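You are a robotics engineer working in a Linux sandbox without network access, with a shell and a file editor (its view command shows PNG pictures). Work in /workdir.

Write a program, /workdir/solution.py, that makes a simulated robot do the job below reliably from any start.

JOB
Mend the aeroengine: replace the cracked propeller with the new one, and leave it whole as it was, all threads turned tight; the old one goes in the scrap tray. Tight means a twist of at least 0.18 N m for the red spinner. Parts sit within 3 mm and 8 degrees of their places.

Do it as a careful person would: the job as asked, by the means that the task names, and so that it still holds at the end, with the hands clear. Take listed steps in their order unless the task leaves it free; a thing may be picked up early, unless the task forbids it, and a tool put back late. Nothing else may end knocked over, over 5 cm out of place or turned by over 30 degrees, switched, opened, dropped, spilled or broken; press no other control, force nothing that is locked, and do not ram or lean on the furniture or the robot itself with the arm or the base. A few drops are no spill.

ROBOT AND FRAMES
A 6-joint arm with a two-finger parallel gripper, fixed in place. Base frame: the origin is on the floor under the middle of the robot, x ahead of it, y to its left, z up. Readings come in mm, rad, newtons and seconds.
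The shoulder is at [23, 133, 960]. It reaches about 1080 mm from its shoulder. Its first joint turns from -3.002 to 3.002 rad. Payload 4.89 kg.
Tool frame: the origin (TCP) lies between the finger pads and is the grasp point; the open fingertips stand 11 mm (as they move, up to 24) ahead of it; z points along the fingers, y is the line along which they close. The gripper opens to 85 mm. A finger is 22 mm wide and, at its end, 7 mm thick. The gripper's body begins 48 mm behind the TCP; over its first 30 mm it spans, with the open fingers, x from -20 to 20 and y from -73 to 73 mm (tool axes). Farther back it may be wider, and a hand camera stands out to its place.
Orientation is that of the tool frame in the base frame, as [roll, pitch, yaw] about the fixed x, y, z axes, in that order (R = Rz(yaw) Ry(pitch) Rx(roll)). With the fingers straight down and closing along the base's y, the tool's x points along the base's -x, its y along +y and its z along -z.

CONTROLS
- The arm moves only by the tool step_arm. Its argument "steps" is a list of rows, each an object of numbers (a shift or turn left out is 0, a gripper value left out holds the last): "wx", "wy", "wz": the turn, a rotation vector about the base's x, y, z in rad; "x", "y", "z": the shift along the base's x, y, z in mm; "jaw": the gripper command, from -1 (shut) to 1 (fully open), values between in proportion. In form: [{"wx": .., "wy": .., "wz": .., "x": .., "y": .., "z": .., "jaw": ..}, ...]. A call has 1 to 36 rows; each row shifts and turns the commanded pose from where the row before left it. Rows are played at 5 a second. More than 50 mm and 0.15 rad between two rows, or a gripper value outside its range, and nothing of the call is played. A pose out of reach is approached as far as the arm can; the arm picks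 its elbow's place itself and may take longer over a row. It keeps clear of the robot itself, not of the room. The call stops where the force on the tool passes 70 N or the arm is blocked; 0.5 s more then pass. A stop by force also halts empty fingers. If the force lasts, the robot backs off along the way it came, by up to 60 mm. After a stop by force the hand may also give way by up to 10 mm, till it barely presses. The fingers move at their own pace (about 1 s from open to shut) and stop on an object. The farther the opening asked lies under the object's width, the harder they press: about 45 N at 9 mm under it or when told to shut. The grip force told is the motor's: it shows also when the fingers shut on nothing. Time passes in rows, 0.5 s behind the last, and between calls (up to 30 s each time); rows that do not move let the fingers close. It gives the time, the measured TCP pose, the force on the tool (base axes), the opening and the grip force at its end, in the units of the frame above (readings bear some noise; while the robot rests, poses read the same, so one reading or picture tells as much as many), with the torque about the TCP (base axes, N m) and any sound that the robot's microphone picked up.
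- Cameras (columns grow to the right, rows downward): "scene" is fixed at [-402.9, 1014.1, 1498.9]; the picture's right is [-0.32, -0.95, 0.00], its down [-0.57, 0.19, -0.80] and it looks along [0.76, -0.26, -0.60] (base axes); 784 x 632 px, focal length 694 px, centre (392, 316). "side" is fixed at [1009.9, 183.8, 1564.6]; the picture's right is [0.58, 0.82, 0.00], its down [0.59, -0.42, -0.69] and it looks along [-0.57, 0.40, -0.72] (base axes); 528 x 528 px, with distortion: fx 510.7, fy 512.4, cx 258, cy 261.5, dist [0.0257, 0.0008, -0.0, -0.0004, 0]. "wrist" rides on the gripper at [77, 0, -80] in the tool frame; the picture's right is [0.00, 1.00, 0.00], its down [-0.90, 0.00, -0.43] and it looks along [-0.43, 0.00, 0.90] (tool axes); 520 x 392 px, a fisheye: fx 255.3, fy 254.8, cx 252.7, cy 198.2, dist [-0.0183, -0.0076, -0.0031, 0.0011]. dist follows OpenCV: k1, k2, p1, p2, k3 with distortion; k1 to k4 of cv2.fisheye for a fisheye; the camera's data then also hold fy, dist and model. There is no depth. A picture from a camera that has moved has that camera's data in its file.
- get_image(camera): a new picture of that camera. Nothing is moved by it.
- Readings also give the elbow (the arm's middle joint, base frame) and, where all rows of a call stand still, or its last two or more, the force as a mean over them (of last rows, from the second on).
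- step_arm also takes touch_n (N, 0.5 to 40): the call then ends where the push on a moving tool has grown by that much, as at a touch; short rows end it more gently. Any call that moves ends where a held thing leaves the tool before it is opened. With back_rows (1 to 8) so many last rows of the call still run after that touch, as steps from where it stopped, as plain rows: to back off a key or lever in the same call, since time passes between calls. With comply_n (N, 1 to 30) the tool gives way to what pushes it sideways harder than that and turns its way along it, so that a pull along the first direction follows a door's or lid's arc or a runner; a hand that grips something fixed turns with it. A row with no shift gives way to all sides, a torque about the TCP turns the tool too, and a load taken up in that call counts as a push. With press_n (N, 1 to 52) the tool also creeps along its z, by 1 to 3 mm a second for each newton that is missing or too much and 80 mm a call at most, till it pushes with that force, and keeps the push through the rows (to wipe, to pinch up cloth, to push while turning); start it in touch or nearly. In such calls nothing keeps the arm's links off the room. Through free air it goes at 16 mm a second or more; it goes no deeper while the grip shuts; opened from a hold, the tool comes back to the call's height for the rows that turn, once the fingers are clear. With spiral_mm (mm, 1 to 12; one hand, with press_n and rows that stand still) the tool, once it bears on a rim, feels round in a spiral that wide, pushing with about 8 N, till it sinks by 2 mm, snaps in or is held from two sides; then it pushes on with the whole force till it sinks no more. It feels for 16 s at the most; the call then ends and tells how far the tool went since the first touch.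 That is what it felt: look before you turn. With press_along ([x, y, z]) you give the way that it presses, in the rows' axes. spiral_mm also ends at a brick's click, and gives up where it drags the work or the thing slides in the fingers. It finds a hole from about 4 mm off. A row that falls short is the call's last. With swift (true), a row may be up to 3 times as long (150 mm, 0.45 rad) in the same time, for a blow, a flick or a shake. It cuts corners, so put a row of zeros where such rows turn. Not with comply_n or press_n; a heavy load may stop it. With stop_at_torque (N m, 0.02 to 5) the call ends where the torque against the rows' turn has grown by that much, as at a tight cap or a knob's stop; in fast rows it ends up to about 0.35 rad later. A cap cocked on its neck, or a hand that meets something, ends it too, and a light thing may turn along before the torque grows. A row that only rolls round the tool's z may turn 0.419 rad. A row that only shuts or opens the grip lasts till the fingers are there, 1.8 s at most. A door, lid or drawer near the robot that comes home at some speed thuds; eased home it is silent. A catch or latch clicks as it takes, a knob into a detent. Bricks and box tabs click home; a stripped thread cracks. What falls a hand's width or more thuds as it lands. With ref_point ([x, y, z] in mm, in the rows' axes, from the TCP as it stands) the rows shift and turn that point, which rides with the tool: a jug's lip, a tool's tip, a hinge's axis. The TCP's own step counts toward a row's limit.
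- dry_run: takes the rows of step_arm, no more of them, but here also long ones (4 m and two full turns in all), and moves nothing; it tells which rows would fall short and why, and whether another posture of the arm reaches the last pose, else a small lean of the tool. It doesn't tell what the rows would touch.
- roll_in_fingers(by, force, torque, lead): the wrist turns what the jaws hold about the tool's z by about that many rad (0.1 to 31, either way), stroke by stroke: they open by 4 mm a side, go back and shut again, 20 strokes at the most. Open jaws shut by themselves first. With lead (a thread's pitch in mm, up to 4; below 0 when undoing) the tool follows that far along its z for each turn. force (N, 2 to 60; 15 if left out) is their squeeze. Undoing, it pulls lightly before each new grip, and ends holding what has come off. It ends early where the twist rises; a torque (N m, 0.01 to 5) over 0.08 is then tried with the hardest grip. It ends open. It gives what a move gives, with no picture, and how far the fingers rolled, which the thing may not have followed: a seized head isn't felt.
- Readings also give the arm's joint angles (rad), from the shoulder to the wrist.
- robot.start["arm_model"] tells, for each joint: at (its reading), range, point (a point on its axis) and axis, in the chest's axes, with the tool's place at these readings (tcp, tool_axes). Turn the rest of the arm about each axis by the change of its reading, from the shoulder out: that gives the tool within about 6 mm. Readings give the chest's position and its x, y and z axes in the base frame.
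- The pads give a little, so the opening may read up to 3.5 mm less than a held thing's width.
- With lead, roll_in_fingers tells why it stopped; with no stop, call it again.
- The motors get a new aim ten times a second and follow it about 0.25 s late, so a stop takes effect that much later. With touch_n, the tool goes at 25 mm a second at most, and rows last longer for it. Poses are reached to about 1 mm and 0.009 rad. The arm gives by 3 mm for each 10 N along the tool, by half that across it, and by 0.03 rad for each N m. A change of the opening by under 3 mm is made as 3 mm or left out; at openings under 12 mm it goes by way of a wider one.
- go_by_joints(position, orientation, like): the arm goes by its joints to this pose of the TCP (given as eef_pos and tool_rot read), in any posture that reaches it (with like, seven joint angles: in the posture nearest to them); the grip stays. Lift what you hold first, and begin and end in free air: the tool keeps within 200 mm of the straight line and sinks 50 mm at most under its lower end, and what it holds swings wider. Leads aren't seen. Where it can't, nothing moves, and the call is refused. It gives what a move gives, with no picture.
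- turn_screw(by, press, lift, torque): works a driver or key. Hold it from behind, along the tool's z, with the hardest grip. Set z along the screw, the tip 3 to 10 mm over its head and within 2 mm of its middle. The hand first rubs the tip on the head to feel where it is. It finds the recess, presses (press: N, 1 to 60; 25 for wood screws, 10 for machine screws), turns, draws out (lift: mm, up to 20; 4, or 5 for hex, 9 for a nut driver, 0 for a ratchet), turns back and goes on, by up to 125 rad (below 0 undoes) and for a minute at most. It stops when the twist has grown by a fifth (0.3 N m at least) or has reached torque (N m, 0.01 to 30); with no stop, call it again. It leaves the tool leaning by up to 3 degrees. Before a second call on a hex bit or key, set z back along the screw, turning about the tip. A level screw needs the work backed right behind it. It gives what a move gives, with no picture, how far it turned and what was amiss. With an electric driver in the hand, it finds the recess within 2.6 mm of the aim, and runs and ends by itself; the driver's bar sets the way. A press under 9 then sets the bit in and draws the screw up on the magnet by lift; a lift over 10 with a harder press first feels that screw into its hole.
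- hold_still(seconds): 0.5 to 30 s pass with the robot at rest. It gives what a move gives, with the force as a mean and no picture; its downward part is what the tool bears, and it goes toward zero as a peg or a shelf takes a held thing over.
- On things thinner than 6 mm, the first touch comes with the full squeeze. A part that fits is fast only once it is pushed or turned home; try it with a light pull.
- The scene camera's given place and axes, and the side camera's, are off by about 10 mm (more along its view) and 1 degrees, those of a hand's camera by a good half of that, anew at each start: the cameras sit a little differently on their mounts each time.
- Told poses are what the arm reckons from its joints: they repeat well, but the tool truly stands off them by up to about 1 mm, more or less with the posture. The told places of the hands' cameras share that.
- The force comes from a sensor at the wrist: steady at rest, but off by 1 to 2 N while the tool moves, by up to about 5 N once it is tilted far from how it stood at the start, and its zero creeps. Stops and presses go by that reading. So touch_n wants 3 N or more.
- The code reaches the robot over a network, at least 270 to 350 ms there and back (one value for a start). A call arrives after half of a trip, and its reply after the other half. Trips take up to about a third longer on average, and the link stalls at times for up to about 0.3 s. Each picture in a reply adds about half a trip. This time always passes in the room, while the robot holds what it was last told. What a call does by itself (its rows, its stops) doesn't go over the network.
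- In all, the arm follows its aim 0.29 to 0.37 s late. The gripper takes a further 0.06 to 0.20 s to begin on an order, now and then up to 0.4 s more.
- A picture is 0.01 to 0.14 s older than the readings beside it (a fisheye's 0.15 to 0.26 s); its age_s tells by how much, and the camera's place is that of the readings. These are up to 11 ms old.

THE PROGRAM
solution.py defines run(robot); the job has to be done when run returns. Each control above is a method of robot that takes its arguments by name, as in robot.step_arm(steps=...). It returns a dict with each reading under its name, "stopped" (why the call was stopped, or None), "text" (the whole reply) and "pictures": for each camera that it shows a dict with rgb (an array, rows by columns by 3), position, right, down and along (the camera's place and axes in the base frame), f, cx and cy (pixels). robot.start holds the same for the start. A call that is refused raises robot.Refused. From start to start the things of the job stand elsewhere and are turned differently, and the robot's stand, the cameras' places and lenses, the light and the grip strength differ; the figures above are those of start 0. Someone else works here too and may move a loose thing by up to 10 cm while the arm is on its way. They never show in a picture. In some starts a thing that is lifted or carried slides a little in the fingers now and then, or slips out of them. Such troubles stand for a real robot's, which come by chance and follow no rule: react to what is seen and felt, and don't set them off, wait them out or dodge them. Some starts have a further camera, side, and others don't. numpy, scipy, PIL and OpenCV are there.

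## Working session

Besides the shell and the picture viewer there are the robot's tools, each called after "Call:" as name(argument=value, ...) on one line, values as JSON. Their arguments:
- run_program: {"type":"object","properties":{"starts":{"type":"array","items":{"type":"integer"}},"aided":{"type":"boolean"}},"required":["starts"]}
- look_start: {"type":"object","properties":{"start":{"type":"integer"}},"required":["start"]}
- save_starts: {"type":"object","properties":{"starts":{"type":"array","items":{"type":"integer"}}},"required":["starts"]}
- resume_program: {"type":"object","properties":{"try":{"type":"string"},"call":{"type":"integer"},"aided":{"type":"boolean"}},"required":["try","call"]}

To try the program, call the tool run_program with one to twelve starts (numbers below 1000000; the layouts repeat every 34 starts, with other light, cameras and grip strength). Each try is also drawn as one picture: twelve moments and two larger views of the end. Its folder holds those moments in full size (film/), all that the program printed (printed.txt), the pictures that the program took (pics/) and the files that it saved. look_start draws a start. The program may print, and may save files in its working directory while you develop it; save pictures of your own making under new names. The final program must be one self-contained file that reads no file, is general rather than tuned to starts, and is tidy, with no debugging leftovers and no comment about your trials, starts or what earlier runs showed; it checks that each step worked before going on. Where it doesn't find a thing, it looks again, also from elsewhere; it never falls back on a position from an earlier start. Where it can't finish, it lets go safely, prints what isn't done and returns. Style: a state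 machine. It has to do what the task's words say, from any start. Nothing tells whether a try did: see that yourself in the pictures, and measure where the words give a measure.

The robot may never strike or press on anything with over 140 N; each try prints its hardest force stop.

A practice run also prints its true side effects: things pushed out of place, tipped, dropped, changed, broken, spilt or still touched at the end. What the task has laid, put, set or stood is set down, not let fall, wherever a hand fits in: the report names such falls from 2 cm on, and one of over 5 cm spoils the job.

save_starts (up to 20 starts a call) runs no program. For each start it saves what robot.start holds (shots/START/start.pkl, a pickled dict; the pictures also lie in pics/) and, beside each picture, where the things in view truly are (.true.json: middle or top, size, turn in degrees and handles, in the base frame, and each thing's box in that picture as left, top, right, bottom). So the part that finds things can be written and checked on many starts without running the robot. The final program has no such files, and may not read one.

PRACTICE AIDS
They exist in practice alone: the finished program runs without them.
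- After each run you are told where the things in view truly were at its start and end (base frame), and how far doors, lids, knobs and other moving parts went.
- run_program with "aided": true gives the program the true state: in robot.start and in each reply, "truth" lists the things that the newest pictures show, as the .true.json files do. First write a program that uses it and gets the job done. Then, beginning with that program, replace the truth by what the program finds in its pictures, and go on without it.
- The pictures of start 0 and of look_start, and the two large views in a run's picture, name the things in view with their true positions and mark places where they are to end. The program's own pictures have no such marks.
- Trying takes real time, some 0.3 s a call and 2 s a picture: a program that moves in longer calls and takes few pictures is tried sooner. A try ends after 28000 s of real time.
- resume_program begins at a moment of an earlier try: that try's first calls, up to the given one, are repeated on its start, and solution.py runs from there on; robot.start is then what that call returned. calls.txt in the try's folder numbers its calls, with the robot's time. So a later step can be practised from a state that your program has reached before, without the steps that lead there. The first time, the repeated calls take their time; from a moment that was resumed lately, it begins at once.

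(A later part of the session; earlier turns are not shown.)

```bash
cd /workdir && cat src/00_head.py src/05_hand.py src/10_view.py src/20_fit.py src/30_models.py
```

```text
"""Replaces the cracked propeller of a model aeroengine.

The hand camera finds the things by colour and fits their outlines; it is calibrated on the spot against the mat
and the engine. A state machine takes spinner, hub plate and cracked propeller off, lays the propeller in the scrap
tray, and mounts the new propeller, the plate and the spinner. Lengths are in mm, angles in rad.
"""
from dataclasses import dataclass
from functools import lru_cache
from itertools import islice, product

import cv2
import numpy as np
from scipy.spatial.transform import Rotation


class Trouble(Exception):
    """A step did not work; the job looks again and goes on from what it finds."""


# ---------------------------------------------------------------- geometry

UP = np.array([0.0, 0.0, 1.0])


def unit(v):
    v = np.asarray(v, float)
    return v / np.linalg.norm(v, axis=-1, keepdims=True)


def turn(rotvec):
    return Rotation.from_rotvec(rotvec).as_matrix()


def about_z(angle):
    return turn([0.0, 0.0, angle])


def angle_of(axes):
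    return Rotation.from_matrix(axes).as_rotvec()


def tipping(start, end):
    """The shortest turn that takes one direction into another."""
    axis = np.cross(start, end)
    size = np.linalg.norm(axis)
    return axis / max(size, 1e-9) * np.arctan2(size, start @ end)


def wrap(angle, period=2 * np.pi):
    return (angle + period / 2) % period - period / 2


class Pose:
    def __init__(self, place, axes=None):
        self.place = np.array(place, float)
        self.axes = np.eye(3) if axes is None else np.array(axes, float)

    def __matmul__(self, other):
        return Pose(self.out(other.place), self.axes @ other.axes)

    def inverse(self):
        return Pose(-self.place @ self.axes, self.axes.T)

    def out(self, points):
        return np.asarray(points, float) @ self.axes.T + self.place

    def into(self, points):
        return (np.asarray(points, float) - self.place) @ self.axes

    def nudged(self, change, axes=None):
        """Shifted and turned about its origin, along `axes` (its own if left out)."""
        axes = self.axes if axes is None else axes
        change = np.asarray(change, float)
        return Pose(self.place + axes @ change[:3], turn(axes @ change[3:]) @ self.axes)

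    def shifted(self, shift):
        return Pose(self.place + shift, self.axes)

    def at_height(self, z):
        return Pose([*self.place[:2], z], self.axes)

    def backed(self, distance):
        return self.shifted(-distance * self.axes[:, 2])

    def levelled(self):
        return Pose(self.place, turn(tipping(self.axes[:, 2], UP)) @ self.axes)

    def apart(self, other):
        """The level distance to another pose."""
        return np.linalg.norm((self.place - other.place)[:2])

    @property
    def yaw(self):
        return np.arctan2(self.axes[1, 0], self.axes[0, 0])

    @property
    def tilt(self):
        return np.arccos(min(1.0, abs(self.axes[2, 2])))


def ring(radius, z, count, x=0.0):
    angle = np.arange(count) * 2 * np.pi / count
    return np.stack([x + radius * np.cos(angle), radius * np.sin(angle), np.full(count, float(z))], -1)


def sides(corners):
    return list(zip(corners, np.roll(corners, -1, 0)))


def rectangle(half):
    return sides(np.array([(-1, -1), (1, -1), (1, 1), (-1, 1)]) * half)


def dotted(lines, spacing):
    return np.vstack([np.linspace(start, end, int(np.linalg.norm(end - start) / spacing) + 1, endpoint=False)
                      for start, end in lines])


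# ---------------------------------------------------------------- shape of the hand

DOWN = np.diag([1.0, -1.0, -1.0])
FULL_GAP = 85.0
# Balls (x, y, z, radius) round the gripper's body and the camera.
HAND_BALLS = np.array([(0, 0, -105, 45), (0, 0, -135, 45), (0, 0, -170, 46), (0, 0, -205, 48), (0, 0, -242, 52),
                       (78, 0, -92, 27), (52, 0, -104, 26)], float)


def fingertip(gap):
    """How far the fingertips stand ahead of the TCP at this opening."""
    return 24.0 - 57.2 * (1 - np.sqrt(1 - ((gap / 2 - 6.2) / 57.2) ** 2))


def finger_pieces(gap):
    """Points on the convex pieces of the fingers and the palm, in the tool frame; the two fingertips come first."""
    pad, tip, knuckle = gap / 2, fingertip(gap), 61 + 0.14 * gap
    outlines = [
        (11, [(pad, tip), (pad + 7.5, tip), (pad + 7.5, tip - 38), (pad, tip - 38)]),
        (14, [(pad + 1, tip - 38), (pad + 14, tip - 36), (pad + 31, tip - 50), (pad + 1, tip - 52)]),
        (14, [(pad + 31, tip - 50), (knuckle, -70), (knuckle, -82), (30, -85), (pad + 10, tip - 52)]),
        (20, [(pad, tip - 42), (pad + 12, tip - 42), (20, -80), (6, -80)]),
        (20, [(0, -63), (42, -63), (42, -85), (0, -85)])]
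    return [np.array([(x, side * y, z) for x in np.linspace(-half, half, 4)
                      for y, z in dotted(sides(np.array(outline, float)), 8)])
            for half, outline in outlines for side in (-1, 1)]


@lru_cache(maxsize=None)
def hand_balls(gap):
    points = np.vstack(finger_pieces(gap))
    return np.vstack([np.column_stack([points, np.zeros(len(points))]), HAND_BALLS])


def fingertip_corners(gap):
    """The corners of both fingertips, finger by finger."""
    return np.array([[(x, side * (gap / 2 + y), fingertip(gap)) for x in (-11, 11) for y in (0, 7.5)]
                     for side in (-1, 1)])


# ---------------------------------------------------------------- cameras

class View:
    """A picture with its camera; `mount` corrects the told place (shift and turn), `gains` the colour cast."""

    def __init__(self, picture, mount=np.zeros(6), gains=1.0):
        self.smooth = cv2.GaussianBlur(np.float32(picture["rgb"]) * np.float32(gains), (0, 0), 0.8)
        self.focal = np.array([picture["f"], picture.get("fy", picture["f"])], float)
        self.middle = np.array([picture["cx"], picture["cy"]], float) - 0.5
        self.fisheye = picture.get("model") == "fisheye"
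        self.dist = np.zeros(5)
        if picture.get("dist") is not None:
            self.dist[:len(picture["dist"])] = picture["dist"]
        axes = np.array([picture["right"], picture["down"], picture["along"]], float).T
        self.told = Pose(picture["position"], Rotation.from_matrix(axes).as_matrix())
        self.camera = self.told.nudged(mount)
        self.valid = np.ones(self.smooth.shape[:2], np.uint8)
        if self.fisheye:
            rows, cols = np.indices(self.valid.shape)
            self.valid[np.hypot(cols - self.middle[0], rows - self.middle[1]) > 1.02 * self.focal[0]] = 0

    def hide(self, points):
        """Marks what a convex body covers as not valid."""
        outline = cv2.convexHull(self.project(points).astype(np.float32))
        cv2.fillConvexPoly(self.valid, np.round(outline).astype(np.int32), 0)

    def _stretch(self, angle):
        k, a2 = self.dist, angle * angle
        return 1 + a2 * (k[0] + a2 * (k[1] + a2 * (k[2] + a2 * k[3])))

    def project(self, points):
        c = self.camera.into(points)
        if self.fisheye:
            radius = np.maximum(np.hypot(c[..., 0], c[..., 1]), 1e-9)
            angle = np.arctan2(radius, c[..., 2])
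            flat = c[..., :2] * (angle * self._stretch(np.minimum(angle, 1.4)) / radius)[..., None]
        else:
            flat = c[..., :2] / np.maximum(c[..., 2:], 1e-3)
            r2 = np.minimum((flat ** 2).sum(-1, keepdims=True), 1.0)
            flat = flat * (1 + r2 * (self.dist[0] + r2 * self.dist[1]))
        return flat * self.focal + self.middle

    @staticmethod
    def sample(image, pixels):
        pixels = np.clip(np.asarray(pixels), -1e4, 1e4).astype(np.float32)
        lead = pixels.shape[:-1]
        flat = pixels.reshape(-1, 2)
        padded = np.pad(flat, ((0, 512 - len(flat) % 512), (0, 0))).reshape(-1, 512, 2)
        values = cv2.remap(image, padded, None, cv2.INTER_LINEAR)
        return values.reshape((-1,) + image.shape[2:])[:len(flat)].reshape(lead + image.shape[2:])

    def sees(self, points):
        return self.sample(self.valid, self.project(points)) > 0

    def shows(self, pose):
        """Whether a thing there would be near enough, and well within the picture."""
        offset = self.camera.into(pose.place)
        return np.linalg.norm(offset) < 400 and unit(offset)[2] > 0.7

    def along_ray(self, pose, z):
        """The pose at another height that shows at the same place in the picture."""
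        ray = pose.place - self.camera.place
        return pose.shifted(ray * (z - pose.place[2]) / ray[2])

    def colours(self, points):
        return self.sample(self.smooth, self.project(points))


# ---------------------------------------------------------------- fitting outlines to pictures

ANY, DARKER = np.zeros(3), -np.ones(3) / 2
REDDER, TEALER = np.array([0.7, -1.4, 0.0]), np.array([-1.5, 1.5, 0.0])
OPPONENT = np.array([[0.4, 0.4, 0.4], [1.0, -1.0, 0.0], [0.4, 0.4, -0.8]]).T


def edge(points, along, tint=ANY):
    """Rows of edge points, their direction (inside on the left) and the colour step expected inward."""
    return np.hstack(np.broadcast_arrays(points, along, tint))


def line_edge(start, end, count, tint=ANY):
    start, end = np.array(start, float), np.array(end, float)
    return edge(start + np.outer((np.arange(count) + 0.5) / count, end - start), unit(end - start), tint)


def ring_edge(radius, z, count, x=0.0, tint=ANY):
    return edge(ring(radius, z, count, x), np.cross(UP, ring(1, 0, count)), tint)


def convex_edge(cloud, eye, count, tint):
    """The silhouette of a convex body about the origin."""
    look = unit(-eye)
    first = unit(np.cross(look, [0.3, 0.9, 0.1]))
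    side = ring(1, 0, count)[:, :2] @ np.array([first, np.cross(first, look)])
    offset = cloud - eye
    points = cloud[np.argmax((offset @ side.T) / (offset @ look)[:, None], 0)]
    return edge(points, np.cross(side, look), tint)


class Sighting:
    """A model's edges as one picture shows them, and the colour edges that lie near them."""

    def __init__(self, view, model, pose, reach):
        edges = model(pose.into(view.camera.place))
        self.count = len(edges)
        edges = edges[view.sees(pose.out(edges[:, :3]))]
        self.view, self.points = view, edges[:, :3]
        pixels = view.project(pose.out(self.points))
        along = view.project(pose.out(self.points + 0.1 * edges[:, 3:6])) - pixels
        self.normals = unit(along[:, ::-1] * [-1, 1] + 1e-12)
        steps = np.arange(-np.ceil(2 * reach) - 3, np.ceil(2 * reach) + 4) / 2
        colours = view.sample(view.smooth, pixels[:, None] + steps[:, None] * self.normals[:, None])
        step = colours[:, :-4] - colours[:, 4:]
        tinted = np.einsum("ndc,nc->nd", step, edges[:, 6:])
        strength = np.where(edges[:, 6:].any(1, keepdims=True), tinted, np.linalg.norm(step @ OPPONENT, axis=-1))
        strength = strength / (colours.mean((1, 2))[:, None] + 25)
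        left, here, right = strength[:, :-2], strength[:, 1:-1], strength[:, 2:]
        offsets = steps[3:-3] + 0.25 * (right - left) / np.maximum(2 * here - left - right, 1e-9)
        worth = np.where((here > left) & (here >= right), np.clip(here, 0, None), 0)
        worth = worth / (worth + 0.12)
        best = np.argmax(worth * np.exp(-0.5 * (steps[3:-3] / (0.7 * reach)) ** 2), 1)[:, None]
        self.weights = np.take_along_axis(worth, best, 1)[:, 0]
        self.offsets = np.where(self.weights > 0, np.take_along_axis(offsets, best, 1)[:, 0], 0)
        self.targets = (pixels * self.normals).sum(1) + self.offsets

    def misses(self, pose):
        return (self.view.project(pose.out(self.points)) * self.normals).sum(1) - self.targets


def fit_edges(layout, spread, reaches):
    """Finds the numbers x, each about 0 by `spread`, for which layout(x) = [(view, model, pose)] fits best.

    Returns x and the share of the edges that the pictures confirm.
    """
    spread = np.array(spread, float)
    free = np.flatnonzero(spread)
    x = np.zeros(len(spread))

    def misses(at):
        return np.concatenate([seen.misses(pose) for seen, (_, _, pose) in zip(sightings, layout(at))])

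    for reach in reaches:
        sightings = [Sighting(view, model, pose, reach) for view, model, pose in layout(x)]
        trust = np.concatenate([seen.weights for seen in sightings])
        if len(trust) < 8:
            return x, 0.0
        miss = misses(x)
        slopes = np.stack([(misses(x + 1e-3 * spread * np.eye(len(x))[k]) - miss) / 1e-3 for k in free], 1)
        change = np.zeros(len(free))
        for scale in np.geomspace(reach, max(0.5, reach / 5), 6):
            weighted = slopes.T * trust ** 2 / (1 + ((miss + slopes @ change) / scale) ** 2) ** 2
            change = -np.linalg.solve(weighted @ slopes + np.eye(len(free)), weighted @ miss + x[free] / spread[free])
        x[free] += change * spread[free]
    sightings = [Sighting(view, model, pose, 1.5) for view, model, pose in layout(x)]
    confirmed = np.concatenate([np.minimum(seen.weights / 0.55, 1) * (np.abs(seen.offsets) < 1) for seen in sightings])
    return x, confirmed.sum() / max(len(confirmed), 0.6 * sightings[0].count)


def fit_pose(views, model, guess, spread, axes=None, reaches=(6, 4, 3, 2, 1.5)):
    x, quality = fit_edges(lambda x: [(view, model, guess.nudged(x, axes)) for view in views], spread, reaches)
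    return guess.nudged(x, axes), quality


# ---------------------------------------------------------------- shapes of the things

MAT_HALF, MAT_THICK = np.array([275.0, 110.0]), 9.0
TRAY_HALF, TRAY_HEIGHT, TRAY_FLOOR = np.array([103.0, 45.5]), 24.0, 4.0
LEAFLET_HALF, LEAFLET_DEEP, LEAFLET_TOP = 210.0, 193.0, np.array([140.0, 262.0])
SPINNER_RADIUS, SPINNER_HALF = 15.0, 17.7
PLATE_RADIUS, PLATE_HALF = 17.0, 4.5
BLADE_REACH, BLADE_THICK, HUB_HALF = 84.0, 6.0, np.array([16.0, 13.0, 7.0])
HUB_HOLES = ((4.4, 14, 0), (2.4, 8, -11), (2.4, 8, 11))
# Sections of a blade: distance from the middle, half chord, half thickness, pitch angle.
BLADE = np.array([[20, 8.8, 4.0, 0.67], [30, 10.0, 3.0, 0.55], [42, 12.3, 2.4, 0.43], [55, 12.7, 2.0, 0.35],
                  [68, 11.1, 1.8, 0.27], [76, 8.6, 1.7, 0.25], [82, 4.2, 1.6, 0.22]])
# The engine, from the middle of its foot.
CYLINDER_STEP = 2 * np.pi / 7
FOOT_RADIUS, FLANGE_TOP, SHAFT_TOP = 66.3, 88.0, 122.0
ROCKER_PLACE, ROCKER_HALF = np.array([74.9, 7.0, 65.0]), np.array([3.0, 3.7])


def slab_edge(half, low, high, eye, tint):
    edges = []
    for start, end in rectangle(half):
        along = unit(end - start)
        z = low if (eye[:2] - start) @ [along[1], -along[0]] > 0 else high
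        edges.append(line_edge([*start, z], [*end, z], int(np.linalg.norm(end - start) / 15), tint))
    return np.vstack(edges)


def mat_model(eye):
    return slab_edge(MAT_HALF, -MAT_THICK, 0.0, eye, TEALER)


def tray_model(eye):
    return slab_edge(TRAY_HALF, 1.0, TRAY_HEIGHT - 1.5, eye, ANY)


def leaflet_model(eye):
    """From the front corner next to the mat; x points to the mat, y to the back."""
    return np.vstack([line_edge([0, 0, 0], [0, LEAFLET_DEEP, 0], 16), line_edge([-150, 0, 4], [0, 0, 4], 10),
                      line_edge([0, 0, 4], [0, *(0.7 * LEAFLET_TOP)], 12)])


def rocker_edges():
    """The bright caps at the ends of the seven cylinders."""
    rows = []
    for k, side in product(range(7), (-1, 1)):
        rocker = Pose(np.zeros(3), about_z(k * CYLINDER_STEP)) @ Pose(ROCKER_PLACE * [1, side, 1])
        rows += [line_edge(rocker.out([*start, 0]), rocker.out([*end, 0]), 2, -DARKER)
                 for start, end in rectangle(ROCKER_HALF)[:3]]
    return np.vstack(rows)


ROCKER_EDGES = rocker_edges()


def engine_model(eye):
    foot = ring_edge(FOOT_RADIUS, 2.5, 49, tint=-TEALER)
    return np.vstack([ROCKER_EDGES, foot[foot[:, :2] @ eye[:2] > -1000]])


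SPINNER_SKIN = np.vstack([ring(SPINNER_RADIUS, -SPINNER_HALF, 48)] + [
    ring(SPINNER_RADIUS * np.cos(a) ** 1.3, SPINNER_HALF - 23.4 * (1 - np.sin(a)), 48)
    for a in np.linspace(0, np.pi / 2, 14)])


def spinner_model(eye):
    return convex_edge(SPINNER_SKIN, eye, 40, REDDER)


def plate_model(eye):
    return np.vstack([ring_edge(PLATE_RADIUS, PLATE_HALF, 36), ring_edge(4.3, PLATE_HALF, 14)])


def blade_skin():
    """Rings of points round both blades."""
    reach = np.linspace(BLADE[0, 0], BLADE[-1, 0], 16)
    chord, thick, pitch = (np.interp(reach, BLADE[:, 0], BLADE[:, k])[:, None] for k in (1, 2, 3))
    circle = ring(1, 0, 24)
    across = (chord * circle[:, 0] + 1j * thick * circle[:, 1]) * np.exp(1j * pitch)
    one = np.stack(np.broadcast_arrays(reach[:, None], across.real, across.imag), -1)
    return np.stack([one, one * [-1, -1, 1]])


BLADE_SKIN = blade_skin()


def blades_model(eye):
    side = np.cross([1, 0, 0], -eye)
    edges = []
    for blade in BLADE_SKIN:
        offset = blade - eye
        bearing = (offset @ side) / -(offset[..., 1:] @ eye[1:])
        for pick, way in ((bearing.argmax(1), -1), (bearing.argmin(1), 1)):
            points = blade[np.arange(len(blade)), pick]
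            along = unit(np.gradient(points, axis=0))
            edges.append(edge(points, way * along * np.sign(along[:, :1])))
        end = np.sign(blade[0, 0, 0])
        edges += 3 * [edge([[end * BLADE_REACH, 0, 0]], [0, end, 0])]
    return np.vstack(edges)


def propeller_model(eye):
    top = HUB_HALF[2]
    edges = [blades_model(eye)]
    if eye[2] > 0.25 * np.linalg.norm(eye):
        edges += [ring_edge(radius, top, count, x, DARKER) for radius, count, x in HUB_HOLES]
    for start, end in rectangle(HUB_HALF[:2]):
        edges.append(line_edge([*start, top], [*end, top], 8))
        if start[1] == end[1] and eye[1] / start[1] > 1:
            edges.append(line_edge([*start, -top], [*end, -top], 8))
    return np.vstack(edges)
```

```bash
cd /workdir && cat src/40_find.py src/50_arm.py src/60_world.py
```

```text
# ---------------------------------------------------------------- finding things by colour and outline

# Colours: log(red / green), log(blue / green) and log(green), then how far each may be off.
TEAL, WOOD = (-0.43, -0.08, 4.63, 0.26, 0.32, 9), (0.37, -0.47, 4.5, 0.16, 0.20, 9)
GREY = (0.08, -0.10, 4.5, 0.14, 0.18, 9)
RED, YELLOW = (1.30, -0.25, 4.5, 0.55, 0.50, 9), (0.24, -1.10, 4.9, 0.20, 0.58, 9)
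OCHRE, BROWN = (0.31, -0.55, 4.7, 0.16, 0.24, 0.7), (0.41, -0.34, 3.7, 0.17, 0.19, 0.65)


def likeness(rgb, colour):
    logs = np.log(rgb + 4)
    traits = np.concatenate([logs[..., ::2] - logs[..., 1:2], logs[..., 1:2]], -1)
    return 1 / (1 + (((traits - colour[:3]) / colour[3:]) ** 2).sum(-1) ** 2)


def patch(xs, ys, mirrored=False):
    points = np.array(list(product(xs, ys)), float)
    return np.vstack([points, -points]) if mirrored else points


def rings(*radii):
    return np.vstack([ring(radius, 0, 24)[:, :2] for radius in radii])


def spokes(radii, widths, phase):
    return np.vstack([patch(radii, widths) @ about_z((k + phase) * CYLINDER_STEP)[:2, :2].T for k in range(7)])


def blades_pattern(colour, weight):
    reach = np.arange(10, 70, 4)
    return [(patch(reach, (-6, 0, 6), True), colour, weight),
            (patch(reach, (-20, -16, 16, 20), True), colour, -0.6 * weight),
            (patch((74, 78, 82), (-3, 0, 3), True), colour, -0.2 * weight)]


@dataclass(frozen=True, eq=False)
class Kind:
    """How a thing looks: its edges, and patches of colour (points, colour, weight) at `height` over its origin."""
    name: str
    model: object
    pattern: list
    height: float
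    period: float = 0.0
    step: float = 2.0


MAT_FACE = patch(np.arange(-265, 266, 10), np.arange(-100, 101, 10))
MAT = Kind("mat", mat_model, [(MAT_FACE, TEAL, 1), (MAT_FACE, WOOD, -1),
                              (dotted(rectangle(MAT_HALF + 15), 10), TEAL, -1)], 0, np.pi, 10)
TRAY = Kind("scrap tray", tray_model, [(patch(np.arange(-95, 96, 10), np.arange(-38, 39, 9.5)), GREY, 1),
                                       (dotted(rectangle(TRAY_HALF + 14), 10), GREY, -1)], TRAY_HEIGHT / 2, np.pi, 4)
LEAFLET = Kind("leaflet", leaflet_model, [
    (patch((-25, -15, -5), np.arange(5, 190, 8)), GREY, 1), (patch((5, 12), np.arange(-10, 200, 8)), GREY, -0.7),
    (patch(np.arange(-60, 0, 8), (-14, -6)), GREY, -0.3)], 0, 2 * np.pi, 3)
ENGINE = Kind("engine", engine_model, [(spokes((40, 50, 60, 70), (-6, 0, 6), 0), GREY, 1),
                                       (spokes((60, 70, 80), (-6, 0, 6), 0.5), GREY, -1)], 60, CYLINDER_STEP)
SPINNER = Kind("spinner", spinner_model, [(rings(4, 8, 12), RED, 1), (rings(26), RED, -1)], 0)
PLATE = Kind("hub plate", plate_model, [(rings(8, 11, 14), GREY, 1), (rings(23), GREY, -1)], PLATE_HALF)
OLD = Kind("cracked propeller", propeller_model, blades_pattern(BROWN, 1), 1, np.pi)
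NEW = Kind("new propeller", propeller_model, blades_pattern(OCHRE, 0.45) + [
    (patch((73, 76, 79), (-2, 0, 2), True), YELLOW, 0.55), (patch((72, 78), (-18, 18), True), YELLOW, -0.35)], 1, np.pi)


def colour_match(views, kind, pose):
    """How well the pictures show the thing's colours there, from 0 to 1."""
    total = 0.0
    for points, colour, weight in kind.pattern:
        points = pose.out(np.column_stack([points, np.full(len(points), kind.height)]))
        values = np.concatenate([likeness(view.colours(points[view.sees(points)]), colour) for view in views])
        total += weight * values.sum() / max(len(values), len(points) / 2)
    return total


def candidates(views, kind, middle, half, count, yaws=None):
    """The level poses within `half` of the pose `middle`, along its axes, whose colours match best."""
    size = max(np.abs(points).max() for points, _, _ in kind.pattern)
    xs, ys = (np.arange(-reach - size, reach + size, kind.step) for reach in half)
    cells = np.stack([*np.meshgrid(xs, ys), np.zeros((len(ys), len(xs)))], -1)
    points = middle.out(cells) + kind.height * UP
    above = [(view.colours(points), view.sees(points)) for view in views]
    seen = np.maximum(sum(valid for _, valid in above), 1)
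    maps = {colour: (sum(likeness(rgb, colour) * valid for rgb, valid in above) / seen).astype(np.float32)
            for _, colour, _ in kind.pattern}
    if yaws is None:
        yaws = np.arange(0, kind.period or 1e-3, min(0.06, 2 * kind.step / size))
    centre = int(1.2 * size / kind.step) + 2
    scores = np.zeros((len(yaws),) + seen.shape, np.float32)
    for (k, yaw), colour in product(enumerate(yaws), maps):
        kernel = np.zeros((2 * centre + 1, 2 * centre + 1), np.float32)
        for spots, _, weight in (part for part in kind.pattern if part[1] == colour):
            cols, rows = np.round(about_z(yaw)[:2, :2] @ spots.T / kind.step).astype(int) + centre
            np.add.at(kernel, (rows, cols), weight / len(spots))
        scores[k] += cv2.filter2D(maps[colour], -1, kernel, borderType=cv2.BORDER_CONSTANT)
    best = np.where((np.abs(cells[..., :2]) <= half).all(-1), scores.max(0), 0)
    found = []
    while len(found) < count and best.max() > 0.15:
        cell = np.unravel_index(best.argmax(), best.shape)
        found.append(middle @ Pose(cells[cell], about_z(yaws[scores[(slice(None), *cell)].argmax()])))
        best[np.linalg.norm(cells - cells[cell], axis=-1) < 20] = 0
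    return found


# ---------------------------------------------------------------- the arm

UPPER_ARM, FOREARM, WRIST_SIDE, WRIST_BEND, WRIST_TO_TCP = 425.0, 392.0, 134.0, 100.0, 242.0
ROLL_LIMIT, SPARE_REACH = 2.85, 3.0


class Arm:
    def __init__(self, robot):
        self.robot = robot
        start = robot.start
        self.shoulder = np.add(start["chest position"], start["arm_model"]["point"][0])
        self.held = 0.0  # the width of what the fingers hold
        self.read(start)
        self.camera_on_tool = self.tool.inverse() @ View(start["pictures"]["wrist"]).told
        self.mount, self.gains = np.zeros(6), np.ones(3)

    def read(self, reply):
        self.tool = Pose(reply["eef_pos"], Rotation.from_euler("xyz", reply["tool_rot"]).as_matrix())
        self.gap = float(np.clip(reply["finger_gap"], 0, FULL_GAP))
        self.squeeze, self.moment = reply["gripper_force"], np.array(reply["moment"])
        stopped = reply["stopped"] or ""
        if self.held and (self.gap < 0.6 * self.held or "held thing left" in stopped):
            self.held = 0.0
            raise Trouble("the part slipped out of the fingers")
        return stopped

    def look(self):
        view = View(self.robot.get_image(camera="wrist")["pictures"]["wrist"], self.mount, self.gains)
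        self.tool = view.told @ self.camera_on_tool.inverse()
        for piece in finger_pieces(self.gap):
            view.hide(self.tool.out(piece))
        return view

    def swing(self, place):
        """The first joint's angle that puts the wrist there."""
        x, y = (place - self.shoulder)[:2]
        return np.arctan2(y, x) - np.arcsin(WRIST_SIDE / max(np.hypot(x, y), WRIST_SIDE))

    def inward(self, pose):
        """The level direction from there to the shoulder."""
        return unit((self.shoulder - pose.place) * [1, 1, 0])

    def posture(self, tool):
        """Reach to spare, the last joint's angle, and balls round wrist and forearm."""
        along = tool.axes[:, 2]
        wrist = tool.place - WRIST_TO_TCP * along
        left = about_z(self.swing(wrist))[:, 1]
        outward = unit(np.cross(along, left))
        bend = wrist - WRIST_BEND * outward
        end = bend - WRIST_SIDE * left
        span = np.linalg.norm(end - self.shoulder)
        back = (self.shoulder - end) / span
        rise = np.arccos(np.clip((span ** 2 + FOREARM ** 2 - UPPER_ARM ** 2) / (2 * span * FOREARM), -1, 1))
        elbow = end + FOREARM * (turn(rise * left) @ back)
        centres = np.vstack([np.linspace(wrist, bend, 3), np.linspace(bend, end, 4), np.linspace(end, elbow, 10)])
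        roll = np.arctan2(np.cross(-outward, tool.axes[:, 0]) @ -along, -outward @ tool.axes[:, 0])
        return UPPER_ARM + FOREARM - span, roll, np.column_stack([centres, np.full(len(centres), 48.0)])

    def upright(self, place, roll=0.0):
        """The tool straight down, with the camera toward the robot and then turned by `roll`."""
        place = np.array(place, float)
        return Pose(place, about_z(self.swing(place) + np.pi + roll) @ DOWN)

    def behind(self, tool, distance):
        """The pose backed along the fingers by this distance, or as far as the arm reaches."""
        while distance > 2 and self.posture(tool.backed(distance))[0] < SPARE_REACH + 1:
            distance -= 2
        return tool.backed(distance)

    def way(self, start, goal, step, turn_step):
        """Poses on the line to the goal, turning the way round that the last joint allows."""
        leans = [tipping(-UP, pose.axes[:, 2]) for pose in (start, goal)]
        yaws = [Pose(pose.place, turn(-lean) @ pose.axes).yaw for pose, lean in zip((start, goal), leans)]
        expected = self.posture(goal)[1] - self.posture(start)[1] + wrap(self.swing(goal.place) - self.swing(start.place))
        spin = expected + wrap(yaws[1] - yaws[0] - expected)
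        count = int(max(np.linalg.norm(goal.place - start.place) / step,
                        (abs(spin) + np.linalg.norm(leans[1] - leans[0])) / turn_step)) + 1
        return [Pose(start.place + t * (goal.place - start.place),
                     turn(leans[0] + t * (leans[1] - leans[0])) @ about_z(yaws[0] + t * spin) @ DOWN)
                for t in np.arange(1, count + 1) / count]

    def move(self, goal, step=30.0, **guards):
        """Goes straight to the goal; returns why it stopped short, if it did."""
        poses = [self.tool] + self.way(self.tool, goal, step, min(0.14, step / 100))
        rows = [dict(zip(("x", "y", "z", "wx", "wy", "wz"),
                         map(float, [*(after.place - before.place), *angle_of(after.axes @ before.axes.T)])))
                for before, after in zip(poses, poses[1:])] + [{"x": 0.0}]
        for first in range(0, len(rows), 36):
            stopped = self.read(self.robot.step_arm(steps=rows[first:first + 36], **guards))
            if stopped:
                return stopped
        return ""

    def go(self, goal, step=30.0, **guards):
        stopped = self.move(goal, step, **guards)
        if stopped:
            raise Trouble(f"a move was cut short ({stopped})")

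    def settle(self, goal):
        """Goes the last bit, and once more if the arm stands off."""
        for _ in range(3):
            if np.linalg.norm(goal.place - self.tool.place) < 0.4 and \
                    np.linalg.norm(angle_of(goal.axes @ self.tool.axes.T)) < 0.006:
                return
            self.go(goal, 8)

    def feel(self, distance, force=4.0):
        """Goes down until it touches; tells whether it did."""
        return bool(self.move(self.tool.shifted(-distance * UP), 2.0, touch_n=force))

    def stay(self, rows=3, **guards):
        return self.read(self.robot.step_arm(steps=[{"x": 0.0}] * rows, **guards))

    def draw_back(self, distance):
        """Backs off along the fingers, giving way where something binds."""
        goal = self.behind(self.tool, distance)
        for _ in range(4):
            left = (self.tool.place - goal.place) @ goal.axes[:, 2]
            if not self.move(self.tool.backed(left), 5.0, touch_n=7):
                return
            self.stay(comply_n=2)
        raise Trouble("the hand is caught")

    def set_gap(self, gap):
        self.held = 0.0
        self.read(self.robot.step_arm(steps=[{"jaw": float(2 * min(gap / FULL_GAP, 1) - 1)}]))
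        self.stay(1)

    def close(self, width):
        """Shuts the fingers; tells whether they hold something about this wide."""
        self.set_gap(0)
        if self.squeeze > 5 and abs(self.gap - width) < 4.5:
            self.held = self.gap
        return self.held > 0

    def roll(self, direction, squeeze, torque):
        """Turns what the jaws hold along its thread until the robot tells of an end."""
        self.held = 0.0
        for _ in range(3):
            stopped = self.read(self.robot.roll_in_fingers(
                by=31 * direction, force=squeeze, torque=torque, lead=THREAD_PITCH * direction))
            if stopped:
                return stopped
        return "it turns without end"

    def twist(self, width, aim):
        """Grips hard and turns the tightening way, bit by bit; returns the twist that was borne at two rests."""
        self.stay(5)
        unloaded, twists = self.moment[2], [0.0, 0.0]
        for _ in range(36 if self.close(width) else 0):
            stroke = 0.01 if self.moment[2] - unloaded > aim else 0.05
            if twists[0] > aim or self.read(self.robot.step_arm(steps=[{"wz": -stroke}])):
                break
            twists = sorted(twists + [self.moment[2] - unloaded])[1:]
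        return twists[0]


# ---------------------------------------------------------------- what stands where

THREAD_PITCH, THREAD_LENGTH = 1.25, 5.5
WORK_AREA = MAT_HALF + 50


@dataclass(frozen=True, eq=False)
class Part:
    """A part of the stack: its looks, and the height of its middle on the engine."""
    kind: Kind
    half: np.ndarray  # half sizes where it is gripped
    core: np.ndarray  # close points where it is gripped
    skin: np.ndarray  # sparse points all over it
    seat: float

    @property
    def round(self):
        return not self.kind.period

    @property
    def turns(self):
        """The turns about its axis that leave it the same, the smallest first."""
        return sorted(np.radians(np.arange(-180, 180, 18 if self.round else 180)), key=abs)


PROPELLER_CORE = np.vstack([BLADE_SKIN.reshape(-1, 3)] + [
    (x, y, z) for x in np.linspace(-16, 16, 17) for y, z in dotted(rectangle(HUB_HALF[1:]), 1)])
PLATE_CORE = np.vstack([ring(PLATE_RADIUS, z, 48) for z in np.linspace(-PLATE_HALF, PLATE_HALF, 10)])
SPINNER_CORE = np.vstack([ring(SPINNER_RADIUS, z, 48) for z in np.arange(12) - SPINNER_HALF] + [SPINNER_SKIN])
PROPELLER_SKIN = np.vstack([BLADE_SKIN[:, ::3, ::6].reshape(-1, 3), list(product((-1, 1), repeat=3)) * HUB_HALF])
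OLD_PROPELLER, NEW_PROPELLER = (
    Part(kind, HUB_HALF, PROPELLER_CORE, PROPELLER_SKIN, FLANGE_TOP + HUB_HALF[2]) for kind in (OLD, NEW))
HUB_PLATE = Part(PLATE, np.array([PLATE_RADIUS, PLATE_RADIUS, PLATE_HALF]), PLATE_CORE,
                 PLATE_CORE.reshape(-1, 48, 3)[::9, ::4].reshape(-1, 3), NEW_PROPELLER.seat + HUB_HALF[2] + PLATE_HALF)
RED_SPINNER = Part(SPINNER, np.array([SPINNER_RADIUS, SPINNER_RADIUS, SPINNER_HALF]), SPINNER_CORE,
                   SPINNER_SKIN.reshape(-1, 48, 3)[::2, ::4].reshape(-1, 3), HUB_PLATE.seat + PLATE_HALF + SPINNER_HALF)
MENDED = [NEW_PROPELLER, HUB_PLATE, RED_SPINNER]
PARTS = MENDED + [OLD_PROPELLER]


def outside(excess):
    return np.linalg.norm(np.maximum(excess, 0), axis=-1) + np.minimum(excess.max(-1), 0)


def box(pose, middle, half):
    return lambda points: outside(np.abs(pose.into(points) - middle) - half)


def post(pose, radius, low, high):
    def distance(points):
        x, y, z = pose.into(points).T
        return outside(np.stack([np.hypot(x, y) - radius, np.maximum(z - high, low - z)], -1))
    return distance


class World:
    """The poses of the things as last seen, and the parts that sit on the engine."""

    def __init__(self):
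        self.mat = self.tray = self.leaflet = self.engine = None
        self.pin_angle = 0.0
        self.stack = {OLD_PROPELLER: 0.0, HUB_PLATE: 0.0, RED_SPINNER: 0.0}  # and how far each is above its seat
        self.loose = {}

    @property
    def level(self):
        return self.mat.place[2]

    def seat(self, part):
        return self.engine @ Pose(part.seat * UP, about_z(self.pin_angle))

    def pose_of(self, part):
        return self.seat(part).shifted(self.stack[part] * UP) if part in self.stack else self.loose.get(part)

    def forget(self, part):
        self.stack.pop(part, None)
        self.loose.pop(part, None)

    @property
    def wanted(self):
        """The part that goes on the shaft next, once the cracked propeller is off."""
        return None if OLD_PROPELLER in self.stack else next((part for part in MENDED if part not in self.stack), None)

    def in_tray(self, part):
        pose = self.loose.get(part)
        return pose is not None and (np.abs(self.tray.into(pose.out(part.skin))[:, :2]) < TRAY_HALF).all()

    def floor(self, points, border=0.0):
        """The height of the bench, the mat or the tray's floor under each point."""
        on_mat, in_tray = ((np.abs(pose.into(points)[..., :2]) < half).all(-1)
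                           for pose, half in ((self.mat, MAT_HALF + border), (self.tray, TRAY_HALF)))
        return self.level + np.where(in_tray, TRAY_FLOOR, np.where(on_mat, 0, -MAT_THICK))

    def obstacles(self, but=None):
        """Distance functions of everything that the hand has to keep off."""
        engine = self.engine
        solids = [post(engine, FOOT_RADIUS, 0, 16), post(engine, 35, 0, 76), post(engine, 18, 0, FLANGE_TOP),
                  post(engine, 4, 0, SHAFT_TOP)]
        solids += [box(engine.nudged([0, 0, 0, 0, 0, k * CYLINDER_STEP]), (54, 0, 50), (25, 14, 19)) for k in range(7)]
        if self.tray:
            solids += [box(self.tray, (*(0.97 * (start + end) / 2), 0), (*(np.abs(end - start) / 2 + 2), TRAY_HEIGHT))
                       for start, end in rectangle(TRAY_HALF)]
        if self.leaflet:
            slope, half = np.arctan2(*LEAFLET_TOP), np.linalg.norm(LEAFLET_TOP) / 2
            sheet = self.leaflet.nudged([-LEAFLET_HALF, 0, 0, -slope, 0, 0])
            solids += [box(sheet, (0, 2, half), (LEAFLET_HALF + 6, 9, half + 6)),
                       box(self.leaflet, (-LEAFLET_HALF, 0.75 * LEAFLET_DEEP, 0), (LEAFLET_HALF - 70, 50, 170))]
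        for part in (part for part in PARTS if part is not but and self.pose_of(part)):
            pose, (_, wide, high) = self.pose_of(part), part.half
            solids.append(post(pose, wide, -high, high) if part.round else box(pose, 0, (BLADE_REACH, wide, high)))
        return solids

    def resting(self, part, pose):
        """The pose level on whatever lies under it."""
        return pose.levelled().at_height(self.floor(pose.place) + part.half[2])

    def mat_margin(self, points):
        """How far within the mat's edge the points lie."""
        return -(np.abs(self.mat.into(points)[..., :2]) - MAT_HALF).max(-1)
```

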